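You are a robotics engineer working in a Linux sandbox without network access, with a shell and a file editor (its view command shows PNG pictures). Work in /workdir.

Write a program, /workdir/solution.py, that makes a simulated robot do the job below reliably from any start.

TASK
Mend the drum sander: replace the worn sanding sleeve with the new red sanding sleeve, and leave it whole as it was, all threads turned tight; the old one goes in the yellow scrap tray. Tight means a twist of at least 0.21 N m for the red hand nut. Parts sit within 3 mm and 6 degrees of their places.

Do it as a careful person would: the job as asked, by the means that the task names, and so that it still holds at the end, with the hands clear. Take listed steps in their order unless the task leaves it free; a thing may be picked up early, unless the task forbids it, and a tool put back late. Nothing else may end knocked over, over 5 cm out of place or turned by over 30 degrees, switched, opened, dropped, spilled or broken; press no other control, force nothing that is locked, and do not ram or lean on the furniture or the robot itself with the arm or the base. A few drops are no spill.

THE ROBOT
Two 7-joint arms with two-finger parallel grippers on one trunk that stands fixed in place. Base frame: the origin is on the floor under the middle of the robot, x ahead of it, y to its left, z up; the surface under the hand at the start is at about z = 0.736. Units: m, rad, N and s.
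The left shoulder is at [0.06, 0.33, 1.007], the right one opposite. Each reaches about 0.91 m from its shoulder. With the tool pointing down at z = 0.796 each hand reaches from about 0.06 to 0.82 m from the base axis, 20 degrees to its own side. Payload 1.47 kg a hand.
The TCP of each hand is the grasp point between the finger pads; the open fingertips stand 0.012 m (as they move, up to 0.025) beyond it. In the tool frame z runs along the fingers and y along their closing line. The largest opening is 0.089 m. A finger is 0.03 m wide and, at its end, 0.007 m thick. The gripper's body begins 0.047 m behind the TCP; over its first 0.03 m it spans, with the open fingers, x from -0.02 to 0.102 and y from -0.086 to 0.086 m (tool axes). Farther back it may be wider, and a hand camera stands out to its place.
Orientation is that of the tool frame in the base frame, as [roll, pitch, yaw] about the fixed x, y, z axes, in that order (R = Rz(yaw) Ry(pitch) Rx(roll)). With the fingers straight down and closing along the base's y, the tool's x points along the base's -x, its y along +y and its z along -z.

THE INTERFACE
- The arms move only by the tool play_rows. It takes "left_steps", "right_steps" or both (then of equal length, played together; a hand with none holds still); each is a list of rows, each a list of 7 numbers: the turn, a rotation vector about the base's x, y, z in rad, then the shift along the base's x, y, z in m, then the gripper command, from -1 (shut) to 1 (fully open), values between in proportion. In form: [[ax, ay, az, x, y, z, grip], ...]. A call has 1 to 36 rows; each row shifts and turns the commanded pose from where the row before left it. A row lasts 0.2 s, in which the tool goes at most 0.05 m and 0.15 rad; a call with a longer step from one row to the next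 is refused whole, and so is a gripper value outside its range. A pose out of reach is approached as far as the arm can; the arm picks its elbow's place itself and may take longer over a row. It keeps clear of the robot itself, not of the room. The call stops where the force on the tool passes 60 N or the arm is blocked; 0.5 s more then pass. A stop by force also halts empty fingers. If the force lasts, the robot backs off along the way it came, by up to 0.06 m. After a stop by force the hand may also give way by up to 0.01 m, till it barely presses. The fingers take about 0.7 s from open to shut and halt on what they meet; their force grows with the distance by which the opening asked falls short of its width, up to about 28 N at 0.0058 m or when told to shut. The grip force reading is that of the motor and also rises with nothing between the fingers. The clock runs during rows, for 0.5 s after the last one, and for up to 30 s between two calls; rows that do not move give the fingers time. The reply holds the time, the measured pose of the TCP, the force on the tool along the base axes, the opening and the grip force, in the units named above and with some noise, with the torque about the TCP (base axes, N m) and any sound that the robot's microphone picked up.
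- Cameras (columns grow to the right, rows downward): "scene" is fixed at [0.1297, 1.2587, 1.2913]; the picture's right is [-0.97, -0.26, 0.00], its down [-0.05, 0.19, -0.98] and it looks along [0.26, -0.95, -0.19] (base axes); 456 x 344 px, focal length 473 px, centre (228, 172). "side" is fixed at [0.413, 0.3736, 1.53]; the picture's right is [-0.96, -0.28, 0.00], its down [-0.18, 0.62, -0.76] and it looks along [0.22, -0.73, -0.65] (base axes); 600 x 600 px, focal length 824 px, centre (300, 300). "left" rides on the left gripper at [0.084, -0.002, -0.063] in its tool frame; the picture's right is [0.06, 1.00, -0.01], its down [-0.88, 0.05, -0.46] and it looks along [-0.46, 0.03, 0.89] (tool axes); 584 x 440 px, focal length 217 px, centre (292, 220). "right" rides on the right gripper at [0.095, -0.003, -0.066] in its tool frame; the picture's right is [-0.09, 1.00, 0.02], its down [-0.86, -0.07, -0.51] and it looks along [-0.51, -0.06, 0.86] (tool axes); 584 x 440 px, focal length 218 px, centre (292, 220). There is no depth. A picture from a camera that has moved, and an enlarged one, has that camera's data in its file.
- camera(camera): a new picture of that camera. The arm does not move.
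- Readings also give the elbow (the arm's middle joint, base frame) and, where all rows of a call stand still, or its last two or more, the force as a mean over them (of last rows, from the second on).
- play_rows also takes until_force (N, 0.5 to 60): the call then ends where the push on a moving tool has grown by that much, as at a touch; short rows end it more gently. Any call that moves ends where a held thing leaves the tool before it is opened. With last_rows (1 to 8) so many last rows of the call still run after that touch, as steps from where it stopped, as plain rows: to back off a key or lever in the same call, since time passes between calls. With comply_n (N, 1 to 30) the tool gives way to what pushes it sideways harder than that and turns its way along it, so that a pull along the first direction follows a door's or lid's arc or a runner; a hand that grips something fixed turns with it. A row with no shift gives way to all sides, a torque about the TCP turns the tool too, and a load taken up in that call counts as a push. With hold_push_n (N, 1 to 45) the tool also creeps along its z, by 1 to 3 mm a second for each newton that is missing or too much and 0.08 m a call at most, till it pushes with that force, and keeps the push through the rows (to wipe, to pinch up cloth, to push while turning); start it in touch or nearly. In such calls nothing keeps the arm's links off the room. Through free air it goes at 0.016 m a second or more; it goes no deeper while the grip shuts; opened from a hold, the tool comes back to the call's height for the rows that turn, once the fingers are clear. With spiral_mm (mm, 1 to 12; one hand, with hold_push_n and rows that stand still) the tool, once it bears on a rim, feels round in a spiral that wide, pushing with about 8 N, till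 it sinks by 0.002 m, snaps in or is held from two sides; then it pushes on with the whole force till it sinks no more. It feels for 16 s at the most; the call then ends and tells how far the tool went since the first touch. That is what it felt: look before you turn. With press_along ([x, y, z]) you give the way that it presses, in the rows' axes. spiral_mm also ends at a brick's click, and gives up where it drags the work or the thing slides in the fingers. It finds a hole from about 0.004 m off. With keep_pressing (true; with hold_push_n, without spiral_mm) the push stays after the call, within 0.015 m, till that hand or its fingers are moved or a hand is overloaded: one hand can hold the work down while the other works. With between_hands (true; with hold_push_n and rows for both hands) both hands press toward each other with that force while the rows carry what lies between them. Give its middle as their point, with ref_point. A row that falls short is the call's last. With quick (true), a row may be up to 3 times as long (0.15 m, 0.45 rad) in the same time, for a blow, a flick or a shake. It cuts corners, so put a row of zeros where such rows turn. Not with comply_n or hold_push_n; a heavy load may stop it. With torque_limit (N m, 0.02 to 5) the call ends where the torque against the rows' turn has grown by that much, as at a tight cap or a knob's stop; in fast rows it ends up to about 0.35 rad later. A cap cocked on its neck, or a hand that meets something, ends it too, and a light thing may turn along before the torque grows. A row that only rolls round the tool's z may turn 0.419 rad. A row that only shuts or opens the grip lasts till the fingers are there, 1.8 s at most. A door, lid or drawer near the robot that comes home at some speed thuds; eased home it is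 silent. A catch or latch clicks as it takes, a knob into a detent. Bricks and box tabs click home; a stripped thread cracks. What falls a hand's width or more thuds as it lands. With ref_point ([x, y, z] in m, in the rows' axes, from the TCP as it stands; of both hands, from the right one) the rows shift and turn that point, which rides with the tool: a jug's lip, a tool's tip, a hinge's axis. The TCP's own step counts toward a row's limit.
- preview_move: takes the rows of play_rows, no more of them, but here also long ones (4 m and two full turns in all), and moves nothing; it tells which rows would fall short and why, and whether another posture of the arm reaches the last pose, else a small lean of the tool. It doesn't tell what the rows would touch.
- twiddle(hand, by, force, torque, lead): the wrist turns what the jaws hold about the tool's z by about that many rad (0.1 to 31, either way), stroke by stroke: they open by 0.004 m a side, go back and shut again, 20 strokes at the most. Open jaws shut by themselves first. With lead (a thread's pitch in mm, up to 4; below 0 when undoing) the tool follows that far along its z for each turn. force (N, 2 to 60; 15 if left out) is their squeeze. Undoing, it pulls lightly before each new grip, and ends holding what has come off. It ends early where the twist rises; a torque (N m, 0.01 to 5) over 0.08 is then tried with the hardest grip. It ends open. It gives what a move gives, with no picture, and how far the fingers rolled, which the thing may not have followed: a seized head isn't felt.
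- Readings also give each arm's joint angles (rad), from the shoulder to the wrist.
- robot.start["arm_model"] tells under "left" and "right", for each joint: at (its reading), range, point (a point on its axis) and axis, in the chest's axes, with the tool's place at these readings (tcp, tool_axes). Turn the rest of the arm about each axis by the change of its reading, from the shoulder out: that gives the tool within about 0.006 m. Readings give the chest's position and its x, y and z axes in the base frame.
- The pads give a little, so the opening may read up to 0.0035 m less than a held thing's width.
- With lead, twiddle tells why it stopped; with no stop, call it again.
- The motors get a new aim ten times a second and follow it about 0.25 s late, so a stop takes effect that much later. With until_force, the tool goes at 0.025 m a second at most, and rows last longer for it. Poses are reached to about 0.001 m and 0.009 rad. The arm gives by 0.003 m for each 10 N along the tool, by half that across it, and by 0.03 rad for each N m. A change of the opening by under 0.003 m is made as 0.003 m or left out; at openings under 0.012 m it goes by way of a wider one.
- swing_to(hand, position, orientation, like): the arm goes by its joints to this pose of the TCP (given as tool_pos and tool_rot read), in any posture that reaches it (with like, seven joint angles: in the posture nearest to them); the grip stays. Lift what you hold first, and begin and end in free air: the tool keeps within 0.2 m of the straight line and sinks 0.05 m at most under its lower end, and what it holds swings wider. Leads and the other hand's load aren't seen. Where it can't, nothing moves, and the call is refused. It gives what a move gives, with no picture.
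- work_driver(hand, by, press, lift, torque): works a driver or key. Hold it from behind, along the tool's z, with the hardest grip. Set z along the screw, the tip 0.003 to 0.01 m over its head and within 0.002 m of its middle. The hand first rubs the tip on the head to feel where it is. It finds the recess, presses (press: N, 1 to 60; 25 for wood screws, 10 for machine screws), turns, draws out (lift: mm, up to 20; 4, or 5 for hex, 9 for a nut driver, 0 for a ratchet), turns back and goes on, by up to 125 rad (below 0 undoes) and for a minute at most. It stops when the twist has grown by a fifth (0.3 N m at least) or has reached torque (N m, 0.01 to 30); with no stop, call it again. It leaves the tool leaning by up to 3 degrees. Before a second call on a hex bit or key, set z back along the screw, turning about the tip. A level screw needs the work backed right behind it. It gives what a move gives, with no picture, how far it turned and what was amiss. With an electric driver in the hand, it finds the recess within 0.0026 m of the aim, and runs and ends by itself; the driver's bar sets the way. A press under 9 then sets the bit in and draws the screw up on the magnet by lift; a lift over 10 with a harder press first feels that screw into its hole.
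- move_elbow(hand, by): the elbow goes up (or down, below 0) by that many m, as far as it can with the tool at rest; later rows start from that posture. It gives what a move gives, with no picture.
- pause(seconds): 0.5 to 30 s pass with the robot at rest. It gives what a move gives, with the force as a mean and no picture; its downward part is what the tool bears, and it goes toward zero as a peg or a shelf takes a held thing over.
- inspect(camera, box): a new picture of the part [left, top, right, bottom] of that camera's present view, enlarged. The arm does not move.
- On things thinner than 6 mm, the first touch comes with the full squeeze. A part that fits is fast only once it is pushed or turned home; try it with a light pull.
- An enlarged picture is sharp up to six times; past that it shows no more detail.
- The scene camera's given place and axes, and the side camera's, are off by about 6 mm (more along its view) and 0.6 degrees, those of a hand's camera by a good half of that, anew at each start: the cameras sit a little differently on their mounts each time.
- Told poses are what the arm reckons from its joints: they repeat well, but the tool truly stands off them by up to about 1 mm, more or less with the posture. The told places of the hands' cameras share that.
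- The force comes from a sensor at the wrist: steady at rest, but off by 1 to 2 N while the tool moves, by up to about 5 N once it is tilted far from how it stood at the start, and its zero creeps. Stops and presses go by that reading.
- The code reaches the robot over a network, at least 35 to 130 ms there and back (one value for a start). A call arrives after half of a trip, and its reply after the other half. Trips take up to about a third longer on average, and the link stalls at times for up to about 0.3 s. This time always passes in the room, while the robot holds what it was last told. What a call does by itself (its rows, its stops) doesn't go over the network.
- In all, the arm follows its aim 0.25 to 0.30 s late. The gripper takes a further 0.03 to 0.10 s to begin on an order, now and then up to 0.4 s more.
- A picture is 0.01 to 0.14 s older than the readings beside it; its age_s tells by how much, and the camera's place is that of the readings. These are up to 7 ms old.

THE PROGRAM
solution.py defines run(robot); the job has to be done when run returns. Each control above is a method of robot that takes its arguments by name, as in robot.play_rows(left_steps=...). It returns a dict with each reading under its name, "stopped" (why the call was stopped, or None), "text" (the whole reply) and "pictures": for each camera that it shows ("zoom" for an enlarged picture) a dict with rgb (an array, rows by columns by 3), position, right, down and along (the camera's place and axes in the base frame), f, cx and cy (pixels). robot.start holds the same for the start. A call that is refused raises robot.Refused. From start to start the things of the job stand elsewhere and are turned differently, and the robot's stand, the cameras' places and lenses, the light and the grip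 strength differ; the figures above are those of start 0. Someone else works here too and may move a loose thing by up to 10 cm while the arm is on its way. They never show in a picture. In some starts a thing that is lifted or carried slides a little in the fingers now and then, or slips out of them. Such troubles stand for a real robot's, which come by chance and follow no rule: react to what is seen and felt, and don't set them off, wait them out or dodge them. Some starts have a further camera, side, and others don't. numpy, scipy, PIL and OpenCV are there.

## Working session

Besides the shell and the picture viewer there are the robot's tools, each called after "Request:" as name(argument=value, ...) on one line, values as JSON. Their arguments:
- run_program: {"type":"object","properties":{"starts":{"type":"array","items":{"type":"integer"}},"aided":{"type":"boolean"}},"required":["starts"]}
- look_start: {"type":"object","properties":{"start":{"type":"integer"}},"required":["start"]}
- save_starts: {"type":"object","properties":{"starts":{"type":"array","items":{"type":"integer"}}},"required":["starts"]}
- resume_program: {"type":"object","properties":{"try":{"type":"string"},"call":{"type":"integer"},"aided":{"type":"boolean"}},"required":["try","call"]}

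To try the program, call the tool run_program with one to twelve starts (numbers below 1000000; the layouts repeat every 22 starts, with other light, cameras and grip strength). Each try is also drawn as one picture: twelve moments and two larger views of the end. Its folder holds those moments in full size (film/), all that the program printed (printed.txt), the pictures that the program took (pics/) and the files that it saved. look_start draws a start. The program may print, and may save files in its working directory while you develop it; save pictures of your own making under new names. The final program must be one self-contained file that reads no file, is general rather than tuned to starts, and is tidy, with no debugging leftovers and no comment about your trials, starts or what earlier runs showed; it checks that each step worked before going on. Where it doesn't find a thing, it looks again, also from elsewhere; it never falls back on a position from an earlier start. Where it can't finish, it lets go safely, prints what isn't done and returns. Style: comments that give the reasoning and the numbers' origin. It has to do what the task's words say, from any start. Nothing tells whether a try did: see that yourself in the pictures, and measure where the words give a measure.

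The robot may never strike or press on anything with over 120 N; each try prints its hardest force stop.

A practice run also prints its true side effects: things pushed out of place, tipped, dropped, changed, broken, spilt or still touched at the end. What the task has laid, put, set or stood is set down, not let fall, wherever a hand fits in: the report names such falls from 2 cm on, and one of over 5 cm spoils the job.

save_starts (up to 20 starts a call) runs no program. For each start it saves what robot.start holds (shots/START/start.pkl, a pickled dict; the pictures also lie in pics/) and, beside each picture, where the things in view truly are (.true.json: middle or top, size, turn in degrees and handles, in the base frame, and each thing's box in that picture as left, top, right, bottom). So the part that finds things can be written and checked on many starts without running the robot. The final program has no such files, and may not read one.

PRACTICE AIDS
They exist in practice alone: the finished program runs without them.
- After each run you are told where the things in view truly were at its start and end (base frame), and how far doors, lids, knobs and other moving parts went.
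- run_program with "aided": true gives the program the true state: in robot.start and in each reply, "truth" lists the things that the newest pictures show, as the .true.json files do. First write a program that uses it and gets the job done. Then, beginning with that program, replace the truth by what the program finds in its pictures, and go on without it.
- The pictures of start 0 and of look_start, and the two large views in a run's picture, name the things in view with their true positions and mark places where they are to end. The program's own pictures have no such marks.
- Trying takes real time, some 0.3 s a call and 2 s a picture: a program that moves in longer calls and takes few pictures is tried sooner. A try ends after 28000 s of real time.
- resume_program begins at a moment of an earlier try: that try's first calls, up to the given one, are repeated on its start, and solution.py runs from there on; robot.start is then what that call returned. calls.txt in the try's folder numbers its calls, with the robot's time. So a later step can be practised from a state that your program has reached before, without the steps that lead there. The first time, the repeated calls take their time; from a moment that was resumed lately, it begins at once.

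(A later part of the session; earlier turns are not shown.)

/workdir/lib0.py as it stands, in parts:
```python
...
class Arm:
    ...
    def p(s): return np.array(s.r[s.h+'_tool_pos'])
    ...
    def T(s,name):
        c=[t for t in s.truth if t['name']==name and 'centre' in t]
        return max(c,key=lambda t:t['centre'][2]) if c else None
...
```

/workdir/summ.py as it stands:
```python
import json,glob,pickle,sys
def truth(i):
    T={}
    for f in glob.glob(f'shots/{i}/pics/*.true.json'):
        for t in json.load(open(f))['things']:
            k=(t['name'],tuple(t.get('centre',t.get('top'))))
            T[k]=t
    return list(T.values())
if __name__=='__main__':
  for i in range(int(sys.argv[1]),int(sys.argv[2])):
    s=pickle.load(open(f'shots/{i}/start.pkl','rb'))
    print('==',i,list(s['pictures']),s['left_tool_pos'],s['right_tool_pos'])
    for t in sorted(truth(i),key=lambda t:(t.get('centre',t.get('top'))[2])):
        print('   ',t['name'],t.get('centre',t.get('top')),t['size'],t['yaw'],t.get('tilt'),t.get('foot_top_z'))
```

View /workdir/pics/mont.png

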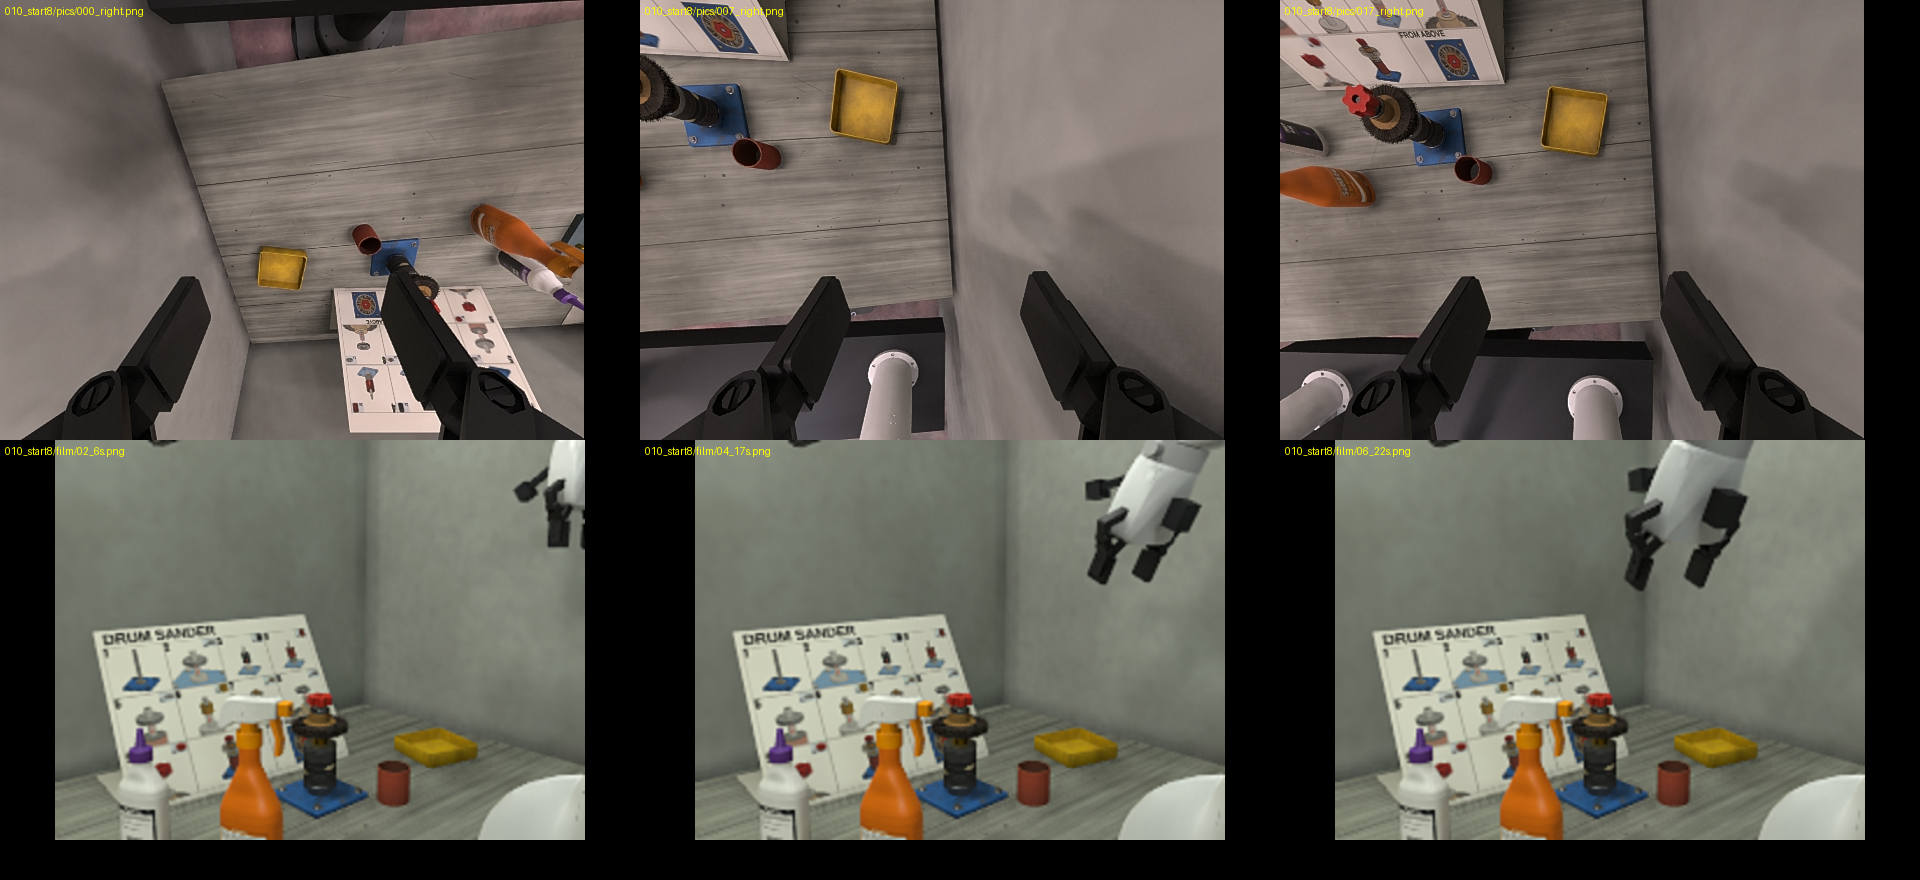

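```bash
cd /workdir
cat > t_cal.py <<'E'
import pickle,sys,time,numpy as np,cv2
from scipy.spatial.transform import Rotation as Rot
from scipy.optimize import least_squares
np.set_printoptions(precision=2,suppress=True,linewidth=200)
def pose(d,x):
    R=d['R']; A=np.c_[d['right'],d['down'],d['along']]
    return d['position']+R@x[:3], R@Rot.from_rotvec(x[3:6]).as_matrix()@R.T@A
def rays(d,uv,x):
    o,A=pose(d,x); f=d['f']*(1+(x[6] if len(x)>6 else 0)); n=np.c_[(uv[:,0]+.5-d['cx'])/f,(uv[:,1]+.5-d['cy'])/f]
    if len(x)>7: n=n*(1+x[7]*(n**2).sum(1))[:,None]
    r=np.c_[n,np.ones(len(uv))]@A.T
    return o,r/np.linalg.norm(r,axis=1)[:,None]
def gap(a,b,ua,ub,x):
    o1,r1=rays(a,ua,x);o2,r2=rays(b,ub,x); n=np.cross(r1,r2); nn=np.linalg.norm(n,axis=1)+1e-9; d=o2-o1
    t1=(np.cross(d,r2)*n).sum(1)/nn**2; t2=(np.cross(d,r1)*n).sum(1)/nn**2
    return (n@d)/nn,t1,t2
def calib(D,n=6):
    sift=cv2.SIFT_create(1500,contrastThreshold=0.02,enable_precise_upscale=True); K=[]
    for d in D:
        k,f=sift.detectAndCompute(cv2.cvtColor(d['rgb'],cv2.COLOR_RGB2GRAY),None); K.append((np.array([p.pt for p in k]),f))
    P=[];bf=cv2.BFMatcher()
    for i in range(len(D)):
        for j in range(i):
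            m=[(a.queryIdx,a.trainIdx) for a,b in bf.knnMatch(K[i][1],K[j][1],k=2) if a.distance<.75*b.distance]
            if len(m)<5: continue
            m=np.array(m); ua,ub=K[i][0][m[:,0]],K[j][0][m[:,1]]
            g,t1,t2=gap(D[i],D[j],ua,ub,np.zeros(6)); ok=(abs(g)<.015)&(np.minimum(t1,t2)>.15)&(np.maximum(t1,t2)<.7)&(np.linalg.norm(ua-ub,axis=1)>3)
            if ok.sum()>3: P.append((i,j,ua[ok],ub[ok],np.hypot(t1/D[i]['f'],t2/D[j]['f'])[ok]))
    f=lambda x:np.concatenate([gap(D[i],D[j],ua,ub,x)[0]/s for i,j,ua,ub,s in P])
    r=least_squares(f,np.zeros(n),loss='soft_l1',f_scale=.5,x_scale=.003)
    r=least_squares(f,r.x,loss='cauchy',f_scale=.3,x_scale=.003)
    return r.x,len(r.fun),np.median(abs(r.fun))
def hole(d):
    a=d['rgb'].astype(float); m=((a[...,0]>1.8*a[...,1])&(a[...,0]>1.6*a[...,2])&(a[...,0]>40)).astype(np.uint8)
    return m
if __name__=='__main__':
  for s in (1,16,35,38,5,7,8,39):
    A=pickle.load(open(f'runs/010_start{s}/data.pkl','rb')); D=[d for d in A if d['kind']!='zoom']
    t=time.time()
    for sub,n in ((D,6),(D,8),(D[8:],6)):
        x,c,e=calib(sub,n); print(s,x*1000,c,round(e,3),round(time.time()-t,1))
E
python3 t_cal.py
```

```text
1 [0.77 2.91 1.93 3.2  1.72 2.25] 2957 0.163 1.6
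1 [ 0.74  2.9   1.76  3.17  2.    2.18 -0.26 -1.01] 2957 0.161 3.5
1 [  -88.22    -2.77    67.31   405.04   -60.1  -1107.73] 602 0.026 4.3
16 [-1.51  3.55  1.63 -4.77 -4.46 -0.72] 3774 0.137 2.0
16 [-1.6   3.54  1.91 -4.8  -4.68 -0.71 -0.96  0.12] 3774 0.138 4.4
16 [ -87.53    1.53   66.38  -36.23  142.05 -191.4 ] 723 0.058 5.4
35 [ 0.04  2.4  -0.24  2.41  7.22 -0.74] 2455 0.159 2.1
35 [-0.31  2.36  0.2   2.36  7.18 -0.75 -1.82 -0.09] 2455 0.161 4.6
35 [-85.61  -0.49  64.76  -9.01  47.45 -64.16] 555 0.048 5.3
38 [-0.9  -0.27  0.14 -5.8   2.24 -6.67] 4148 0.149 2.0
38 [-0.56 -0.18 -0.63 -5.66  2.67 -6.6   2.98 -0.01] 4148 0.148 4.5
38 [ -87.88    5.3    62.47   48.07 -879.1   732.98] 867 0.028 5.3
5 [ 3.76  0.93  0.24 -1.73  0.52  0.5 ] 3714 0.14 2.1
5 [ 4.    0.97 -0.18 -1.62  0.68  0.51  1.52 -0.02] 3714 0.14 4.4
5 [ -88.69    2.74   64.68  -37.88 -158.06 -173.43] 760 0.05 5.2
7 [ 0.54 -1.89 -2.25 -2.68  1.55 -1.64] 2612 0.141 1.3
7 [ 0.54 -1.91 -2.18 -2.72  1.45 -1.67 -0.04  0.23] 2612 0.141 2.9
7 [-91.08  -4.56  63.94  26.52 -28.85 376.67] 555 0.032 3.6
8 [-5.2   1.55  6.38  3.83 -3.16  7.99] 2894 0.145 1.5
8 [-5.43  1.43  6.99  3.57 -3.6   7.88 -2.25  0.27] 2894 0.142 3.3
8 [-86.19  -1.7   66.92 204.24  62.58 -60.83] 550 0.036 4.4
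39 [-3.44 -1.53  2.79  6.37 -0.41 -6.8 ] 2618 0.175 1.7
39 [-3.73 -1.61  3.67  6.   -1.17 -6.9  -3.01  0.65] 2618 0.171 3.6
39 [  -88.18    -3.24    63.29  1029.39 -1724.37 -1918.3 ] 560 0.071 5.0
```

```bash
cd /workdir
cat > t_map.py <<'E'
from t_cal import *
from scipy import ndimage as ndi
def fix(d,x):
    o,A=pose(d,x); d=dict(d); d['o']=o; d['A']=A; d['K']=np.array([[d['f'],0,d['cx']-.5],[0,d['f'],d['cy']-.5],[0,0,1]]); return d
def handmask(d,w=.089):
    m=np.full(d['rgb'].shape[:2],255,np.uint8)
    for s in(-1,1):
      for box in [((-.018,.018),(w/2-.003,w/2+.012),(-.03,.015)),((-.02,.02),(w/2-.003,w/2+.03),(-.05,-.01)),((-.022,.022),(0,.09),(-.09,-.04))]:
        P=np.array([[a,s*b,c] for a in box[0] for b in box[1] for c in box[2]])@d['R'].T+d['p']
        q=(P-d['o'])@d['A']@d['K'].T; q=q[:,:2]/q[:,2:]
        cv2.fillConvexPoly(m,cv2.convexHull(q.astype(np.int32)),0)
    return m
def stereo(a,b):
    ex=b['o']-a['o']; B=np.linalg.norm(ex); ex/=B; ez=np.array([0,0,-1.]); ez-=ex*(ez@ex); ez/=np.linalg.norm(ez); A=np.c_[ex,np.cross(ez,ex),ez]
    f=210; W,H=640,660; K=np.array([[f,0,380],[0,f,330],[0,0,1]]); I=[];M=[]
    for d in(a,b):
        Hm=K@A.T@d['A']@np.linalg.inv(d['K']); g=d['rgb'].astype(np.float32); g*=120/np.median(g)
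        g=cv2.GaussianBlur(g,(0,0),.6)
        I.append(cv2.warpPerspective(np.clip(g,0,255).astype(np.uint8),Hm,(W,H))); M.append(cv2.erode(cv2.warpPerspective(handmask(d),Hm,(W,H)),np.ones((5,5)))>250)
    sg=cv2.StereoSGBM_create(0,112,5,P1=8*75,P2=32*75,disp12MaxDiff=1,uniquenessRatio=10,speckleWindowSize=60,speckleRange=1,preFilterCap=31,mode=cv2.STEREO_SGBM_MODE_HH)
    D=sg.compute(*I).astype(np.float32)/16; v,u=np.mgrid[:H,:W].astype(np.float32)
    J=cv2.remap(I[1],u-D,v,cv2.INTER_LINEAR).astype(np.float32).mean(2); G=I[0].astype(np.float32).mean(2)
    hp=lambda g:g-cv2.GaussianBlur(g,(0,0),2.5); bl=lambda g:cv2.GaussianBlur(g,(0,0),3)
    G,J=hp(G),hp(J); ncc=bl(G*J)/np.sqrt((bl(G*G)+.3)*(bl(J*J)+.3))
    ok=(D>3)&M[0]&(cv2.remap(M[1].astype(np.uint8),u-D,v,cv2.INTER_NEAREST)>0)&(ncc>.6)
    z=f*B/D[ok]; return a['o']+np.c_[(u[ok]-380)/f*z,(v[ok]-330)/f*z,z]@A.T
ims=[]
for s in (1,16,35,38,7,8):
    A=pickle.load(open(f'runs/010_start{s}/data.pkl','rb')); D=[d for d in A if d['kind']!='zoom']; x=calib(D)[0]; D=[fix(d,x) for d in D]
    t=time.time(); C=[stereo(D[i],D[i+1]) for i in (2,4,6)]; P=np.vstack(C)
    h,e=np.histogram(P[:,2],np.arange(.68,.8,.004)); z=e[h.argmax()]+.002; z=np.median(P[abs(P[:,2]-z)<.008,2])
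    T={t['name']:t for d in D for t in d['truth'] if 'centre' in t}
    print(s,z,T['red sanding sleeve']['foot_top_z'][0],time.time()-t)
    E=[np.arange(.1,1.1,.01),np.arange(-.85,.5,.01),z+np.arange(-.01,.31,.02)]
    V=[np.histogramdd(c,E)[0] for c in C]
    near=sum((ndi.maximum_filter(v,3)>=3)*1 for v in V); occ=(sum(V)>=5)&(near>=2)
    one=(sum(V)>=8)
    Hm=(occ*np.arange(occ.shape[2])).max(2)*.02; H1=(one*np.arange(occ.shape[2])).max(2)*.02
    im=np.zeros(Hm.shape+(3,),np.uint8); im[sum(V)[...,0]>=4]=(0,90,0); im[H1>0]=(90,90,90); im[Hm>0]=cv2.applyColorMap((Hm/.3*255).astype(np.uint8),cv2.COLORMAP_JET)[Hm>0]
    im=cv2.resize(im,None,fx=4,fy=4,interpolation=0)
    for n,t in T.items():
        if any(k in n for k in('bottle','tin','red','tray')):
            c=t['centre']; cv2.circle(im,(int((c[1]+.85)*400),int((c[0]-.1)*400)),int(t['size'][0]*200),(255,255,255),1)
            i,j=int((c[0]-.1)*100),int((c[1]+.85)*100); print('   ',n,round(t['foot_top_z'][1]-z,3),Hm[i-5:i+6,j-5:j+6].max(),end='')
    print(); ims.append(im)
cv2.imwrite('pics/mont.png',np.vstack([np.hstack(ims[:3]),np.hstack(ims[3:])]))
E
python3 t_map.py
```

```text
1 0.7341612943585568 0.736 0.7023138999938965
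    red sanding sleeve 0.061 0.06    red hand nut 0.185 0.18    yellow scrap tray 0.032 0.04    water bottle 0.128 0.12    glue bottle 0.177 0.18
16 0.7340066485495409 0.736 0.6979553699493408
    red sanding sleeve 0.06 0.06    red hand nut 0.178 0.18    wood stain tin 0.12 0.16    water bottle 0.129 0.14    yellow scrap tray 0.033 0.04    glue bottle 0.177 0.18
35 0.7332755718394226 0.732 0.6661436557769775
    red sanding sleeve 0.056 0.12    red hand nut 0.175 0.18    glue bottle 0.173 0.1    water bottle 0.125 0.12    yellow scrap tray 0.027 0.02    wood stain tin 0.116 0.14
38 0.7375299018023065 0.736 0.6424436569213867
    red sanding sleeve 0.056 0.12    red hand nut 0.174 0.18    small spray bottle 0.223 0.08    water bottle 0.125 0.12    yellow scrap tray 0.029 0.02    glue bottle 0.173 0.18
7 0.7339607336673973 0.733 0.6718742847442627
    red sanding sleeve 0.056 0.06    red hand nut 0.173 0.18    water bottle 0.126 0.14    yellow scrap tray 0.027 0.04    glue bottle 0.174 0.18
8 0.7386474226524788 0.736 0.6069462299346924
    red sanding sleeve 0.053 0.0    red hand nut 0.168 0.0    yellow scrap tray 0.027 0.02    small spray bottle 0.222 0.0    glue bottle 0.172 0.0
```

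View /workdir/pics/mont.png

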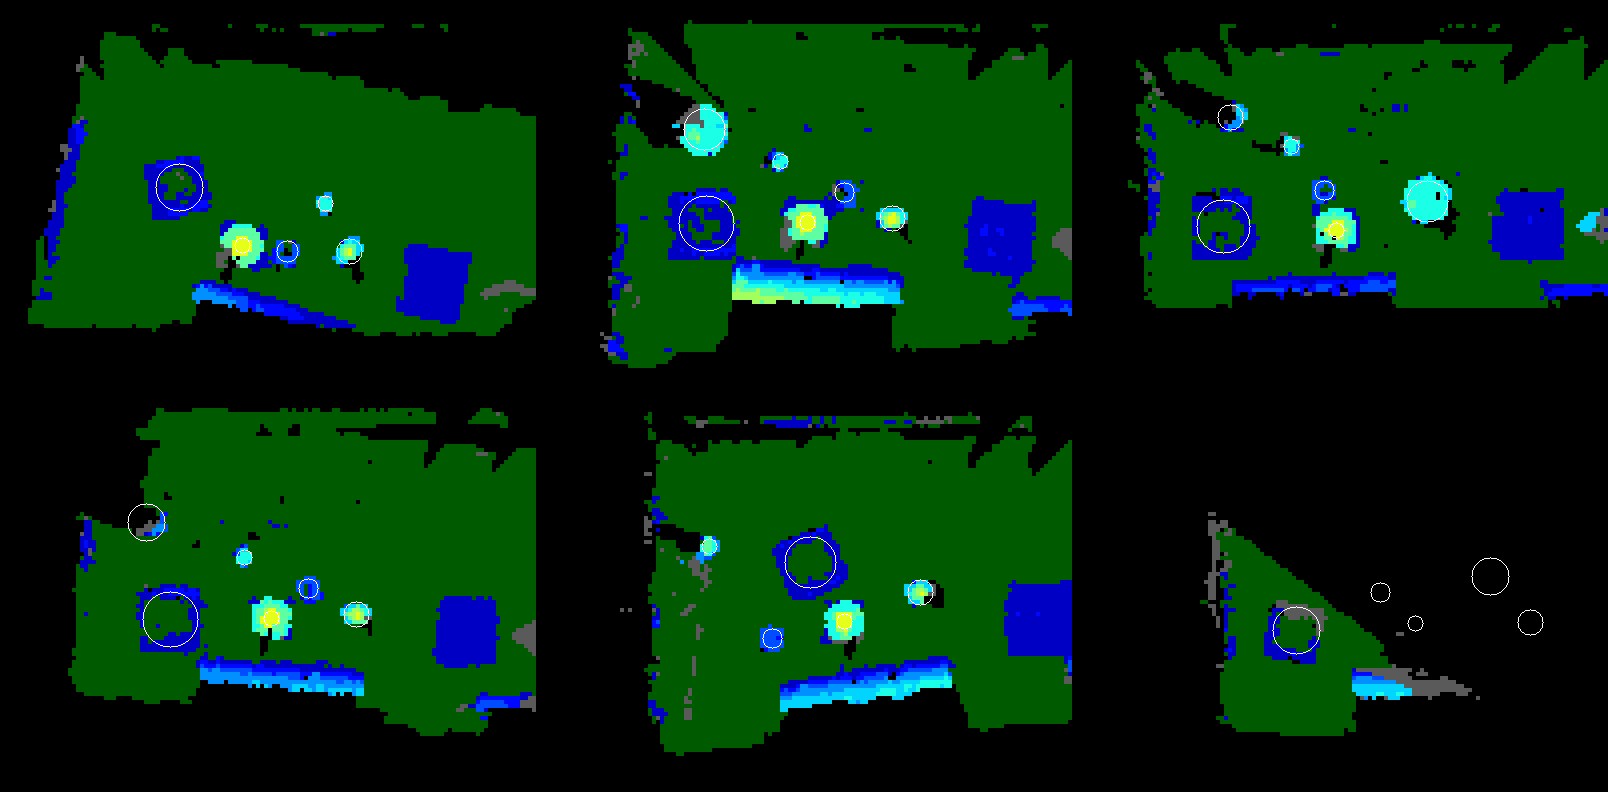

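```bash
cd /workdir
python3 - <<'E'
from summ import truth
import numpy as np
rows=[];names=None
for i in range(22):
    T={}
    for t in sorted(truth(i)+truth(i+22 if i+22<40 else i),key=lambda t:t.get('centre',[0,0,0])[2]):
        if 'centre' in t:
            T[t['name']]=t
    z=T['red sanding sleeve']['foot_top_z'][0]; r={}
    for n in ('worn sanding sleeve','steel flange','small brush wheel','thick washer'):
        t=T[n]; r[n+' D']=t['size'][0]; r[n+' h']=t['size'][2]; r[n+' foot']=t['foot_top_z'][0]-z; r[n+' top']=t['foot_top_z'][1]-z
    t=T['red hand nut']; r['nut D'],r['nut F'],r['nut h']=t['size']
    t=T.get('brass spacer'); r['sp D'],r['sp h']=(t['size'][0],t['size'][2]) if t else (np.nan,np.nan)
    rows.append(list(r.values())); names=list(r)
A=np.array(rows)*1000; s=A[:,8]/100
for k in range(10):
    m=np.nanmean(A/s[:,None],0); s=np.nansum(A*m,1)/np.nansum(~np.isnan(A)*m*m,1); s*=m[8]/100
print(np.round(s,3))
for k,n in enumerate(names):
    ok=~np.isnan(A[:,k]); print(n,round(m[k],2),'sd',np.round(np.nanstd(A[:,k]-s*m[k]),2),np.round(np.polyfit(s[ok],A[ok,k],1),1))
E
cat > t_sph.py <<'E'
import pickle,numpy as np,cv2
from scipy.spatial.transform import Rotation as Rot
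ims=[]
for i,box in ((11,(380,0,600,330)),(7,(340,40,560,370)),(2,(300,50,600,500))):
    s=pickle.load(open(f'shots/{i}/start.pkl','rb')); c=s['pictures']['side']; im=cv2.resize(c['rgb'][...,::-1],None,fx=3,fy=3)
    for h in('left','right'):
        R=Rot.from_euler('xyz',s[h+'_tool_rot']).as_matrix(); p=np.array(s[h+'_tool_pos']); w=.089; cam=R.T@(s['pictures'][h]['position']-p)
        S=[(0,0,-.16,.05),(0,0,-.2,.05),(0,0,-.25,.05),(*(cam+[.006,0,-.01]),.03),(.055,0,-.105,.018)]
        for g in(-1,1): S+=[(0,g*(w/2+.018),-.035,.018),(0,g*(w/2+.022),-.06,.02),(0,g*.025,-.078,.03),(0,g*.015,-.115,.042),(-.055,g*.012,-.125,.035)]
        W=[(*(R@a[:3]+p),a[3]) for a in np.array(S)]
        for k in(1,3,5): W.append((*(np.array(s['arm_model'][h]['point'][k])+s['chest position']),.06))
        for a in np.array(W):
            d=a[:3]-c['position']; z=d@c['along']; cv2.circle(im,(int(3*(c['cx']+c['f']*(d@c['right'])/z)),int(3*(c['cy']+c['f']*(d@c['down'])/z))),int(3*c['f']*a[3]/z),(0,0,255) if h=='left' else (255,0,0),1)
    ims.append(cv2.resize(im[3*box[1]:3*box[3],3*box[0]:3*box[2]],(480,720)))
cv2.imwrite('pics/mont.png',np.hstack(ims))
E
python3 t_sph.py
```

```text
[0.973 0.981 0.923 0.919 0.959 0.961 0.957 0.937 0.936 0.938 0.912 0.912
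 0.975 0.957 0.921 0.939 0.962 0.912 0.968 0.906 0.927 0.935]
worn sanding sleeve D 55.91 sd 0.35 [59.7 -3.6]
worn sanding sleeve h 60.17 sd 0.33 [59.7  0.4]
worn sanding sleeve foot 30.66 sd 0.35 [26.6  3.8]
worn sanding sleeve top 90.83 sd 0.24 [88.   2.6]
steel flange D 59.1 sd 0.33 [59.7 -0.6]
steel flange h 8.2 sd 0.33 [14.6 -6. ]
steel flange foot 91.84 sd 0.27 [85.   6.4]
steel flange top 99.91 sd 0.32 [98.6  1.3]
small brush wheel D 100.0 sd 0.29 [102.1  -2. ]
small brush wheel h 34.67 sd 0.33 [33.4  1.2]
small brush wheel foot 120.38 sd 0.29 [115.2   4.9]
small brush wheel top 154.95 sd 0.29 [158.7  -3.5]
thick washer D 34.62 sd 0.33 [33.8  0.8]
thick washer h 5.31 sd 0.12 [-0.  5.]
thick washer foot 154.9 sd 0.26 [159.   -3.8]
thick washer top 160.02 sd 0.23 [160.6  -0.6]
nut D 44.86 sd 0.22 [44.7  0.2]
nut F 40.56 sd 0.24 [42.  -1.3]
nut h 22.5 sd 0.33 [24.7 -2. ]
sp D 27.43 sd 0.21 [27.7 -0.3]
sp h 20.69 sd 0.24 [17.4  3. ]
```

View /workdir/pics/mont.png

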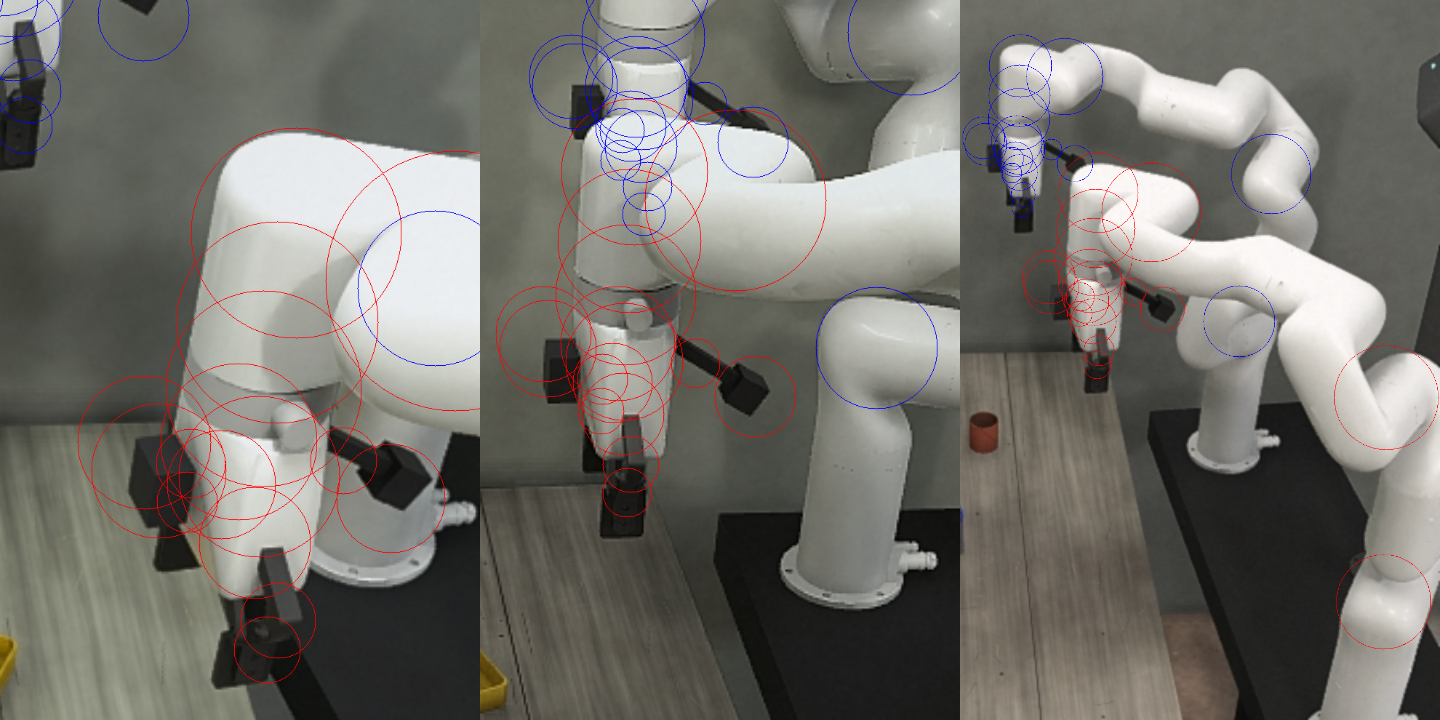

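```bash
cd /workdir && ls && cat lib0.py && cat t_cal.py
```

```text
lib0.py
m2.py
mont.py
pics
runs
shots
solution.py
start0
summ.py
t_cal.py
t_map.py
t_sph.py
import numpy as np, time
from scipy.spatial.transform import Rotation as Rot
np.set_printoptions(precision=4,suppress=True,linewidth=200)
def ori(az,tilt=0.):
    """camera side toward azimuth az (deg); body leans toward az by tilt (deg)"""
    a=np.radians(az); t=np.radians(tilt)
    h=np.array([np.cos(a),np.sin(a),0]); up=np.array([0,0,1.])
    z=-(np.cos(t)*up+np.sin(t)*h); x=np.cos(t)*h-np.sin(t)*up
    return Rot.from_matrix(np.c_[x,np.cross(z,x),z])
class Arm:
    def __init__(s,robot,h='right'):
        s.robot=robot; s.h=h; s.r=robot.start; s.g=1.; s.truth=robot.start.get('truth')
        if h+'_tool_pos' not in s.r: s.r=robot.pause(seconds=0.5)
        s.cp=s.p; s.cR=s.R
    @property
    def p(s): return np.array(s.r[s.h+'_tool_pos'])
    @property
    def R(s): return Rot.from_euler('xyz',s.r[s.h+'_tool_rot'])
    @property
    def F(s): return np.array(s.r[s.h+'_contact_force'])
    @property
    def w(s): return s.r[s.h+'_gripper_width']
    def show(s,tag=''):
        r=s.r;h=s.h
        ex=[l for l in r['text'].split('\n') if not l.startswith(('left','right_','chest','time','right joints'))]
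        print(tag,'t',r['time'],'p',s.p,'F',s.F,'M',r[h+'_moment'],'w',s.w,r[h+'_grasp_force'],'q',r[h+'_joint angles'],[e[:110] for e in ex])
    def rows(s,rows,**k):
        s.r=s.robot.play_rows(**{s.h+'_steps':[[float(x) for x in r] for r in rows]},**k)
        for r in rows: s.cp=s.cp+r[3:6]; s.cR=Rot.from_rotvec(r[:3])*s.cR
        if s.r['stopped'] or 'hold_push_n' in k or np.linalg.norm(s.cp-s.p)>0.003: s.cp=s.p; s.cR=s.R
        return s.r
    def flick(s,d=0.003):
        return s.rows([[0,0,0,0,0,d,s.g],[0,0,0,0,0,-d,s.g]])
    def sync(s):
        s.flick(); s.cp=s.p; s.cR=s.R
    def err(s,tag): print(tag,'err mm',(s.p-s.cp)*1000,'mrad',(s.R*s.cR.inv()).as_rotvec()*1000)
    def go(s,p=None,R=None,step=0.04,**k):
        d=np.zeros(3) if p is None else np.array(p)-s.cp
        w=np.zeros(3) if R is None else (R*s.cR.inv()).as_rotvec()
        n=int(max(np.linalg.norm(d)/step,np.linalg.norm(w)/0.14))+1
        rows=[list(w/n)+list(d/n)+[s.g]]*n
        for i in range(0,n,36):
            s.rows(rows[i:i+36],**k)
            if s.r['stopped']: break
        return s.r
    def roll(s,a,dz=0,step=0.4,**k):
        n=int(abs(a)/step)+1
        z=s.cR.as_matrix()[:,2]
        return s.rows([list(z*a/n)+[0,0,dz/n,s.g]]*n,**k)
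    def grip(s,w,n=1):
        s.g=float(np.clip(2*w/0.089-1,-1,1)); return s.rows([[0]*6+[s.g]]*n)
    def cam(s,c=None):
        r=s.robot.camera(camera=c or s.h); s.truth=r.get('truth'); return r['pictures'][c or s.h]
    def zoom(s,c,name,p,w):
        u,v=proj(c,p); H,W=c['rgb'].shape[:2]; h=w*H/W
        u=np.clip(u,w/2,W-w/2); v=np.clip(v,h/2,H-h/2)
        r=s.robot.inspect(camera=name,box=[int(u-w/2),int(v-h/2),int(u+w/2),int(v+h/2)]); s.truth=r.get('truth'); return r['pictures']['zoom']
    def T(s,name):
        c=[t for t in s.truth if t['name']==name and 'centre' in t]
        return max(c,key=lambda t:t['centre'][2]) if c else None
def proj(c,p):
    d=np.array(p)-c['position']; z=d@c['along']; return c['cx']+c['f']*(d@c['right'])/z,c['cy']+c['f']*(d@c['down'])/z
def tip(w): return .012+np.sqrt(.055**2-(.035465-(.089-w)/2)**2)-.042039
def tcp(low,R,w,lean):
    """TCP so that the fingers' lowest point lies at low"""
    return np.array(low)-R.apply([-0.015 if lean else 0,0,tip(w)])
import pickle,sys,time,numpy as np,cv2
from scipy.spatial.transform import Rotation as Rot
from scipy.optimize import least_squares
np.set_printoptions(precision=2,suppress=True,linewidth=200)
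def pose(d,x):
    R=d['R']; A=np.c_[d['right'],d['down'],d['along']]
    return d['position']+R@x[:3], R@Rot.from_rotvec(x[3:6]).as_matrix()@R.T@A
def rays(d,uv,x):
    o,A=pose(d,x); f=d['f']*(1+(x[6] if len(x)>6 else 0)); n=np.c_[(uv[:,0]+.5-d['cx'])/f,(uv[:,1]+.5-d['cy'])/f]
    if len(x)>7: n=n*(1+x[7]*(n**2).sum(1))[:,None]
    r=np.c_[n,np.ones(len(uv))]@A.T
    return o,r/np.linalg.norm(r,axis=1)[:,None]
def gap(a,b,ua,ub,x):
    o1,r1=rays(a,ua,x);o2,r2=rays(b,ub,x); n=np.cross(r1,r2); nn=np.linalg.norm(n,axis=1)+1e-9; d=o2-o1
    t1=(np.cross(d,r2)*n).sum(1)/nn**2; t2=(np.cross(d,r1)*n).sum(1)/nn**2
    return (n@d)/nn,t1,t2
def calib(D,n=6):
    sift=cv2.SIFT_create(1500,contrastThreshold=0.02,enable_precise_upscale=True); K=[]
    for d in D:
        k,f=sift.detectAndCompute(cv2.cvtColor(d['rgb'],cv2.COLOR_RGB2GRAY),None); K.append((np.array([p.pt for p in k]),f))
    P=[];bf=cv2.BFMatcher()
    for i in range(len(D)):
        for j in range(i):
            m=[(a.queryIdx,a.trainIdx) for a,b in bf.knnMatch(K[i][1],K[j][1],k=2) if a.distance<.75*b.distance]
            if len(m)<5: continue
            m=np.array(m); ua,ub=K[i][0][m[:,0]],K[j][0][m[:,1]]
            g,t1,t2=gap(D[i],D[j],ua,ub,np.zeros(6)); ok=(abs(g)<.015)&(np.minimum(t1,t2)>.15)&(np.maximum(t1,t2)<.7)&(np.linalg.norm(ua-ub,axis=1)>3)
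            if ok.sum()>3: P.append((i,j,ua[ok],ub[ok],np.hypot(t1/D[i]['f'],t2/D[j]['f'])[ok]))
    f=lambda x:np.concatenate([gap(D[i],D[j],ua,ub,x)[0]/s for i,j,ua,ub,s in P])
    r=least_squares(f,np.zeros(n),loss='soft_l1',f_scale=.5,x_scale=.003)
    r=least_squares(f,r.x,loss='cauchy',f_scale=.3,x_scale=.003)
    return r.x,len(r.fun),np.median(abs(r.fun))
def hole(d):
    a=d['rgb'].astype(float); m=((a[...,0]>1.8*a[...,1])&(a[...,0]>1.6*a[...,2])&(a[...,0]>40)).astype(np.uint8)
    return m
if __name__=='__main__':
  for s in (1,16,35,38,5,7,8,39):
    A=pickle.load(open(f'runs/010_start{s}/data.pkl','rb')); D=[d for d in A if d['kind']!='zoom']
    t=time.time()
    for sub,n in ((D,6),(D,8),(D[8:],6)):
        x,c,e=calib(sub,n); print(s,x*1000,c,round(e,3),round(time.time()-t,1))
```

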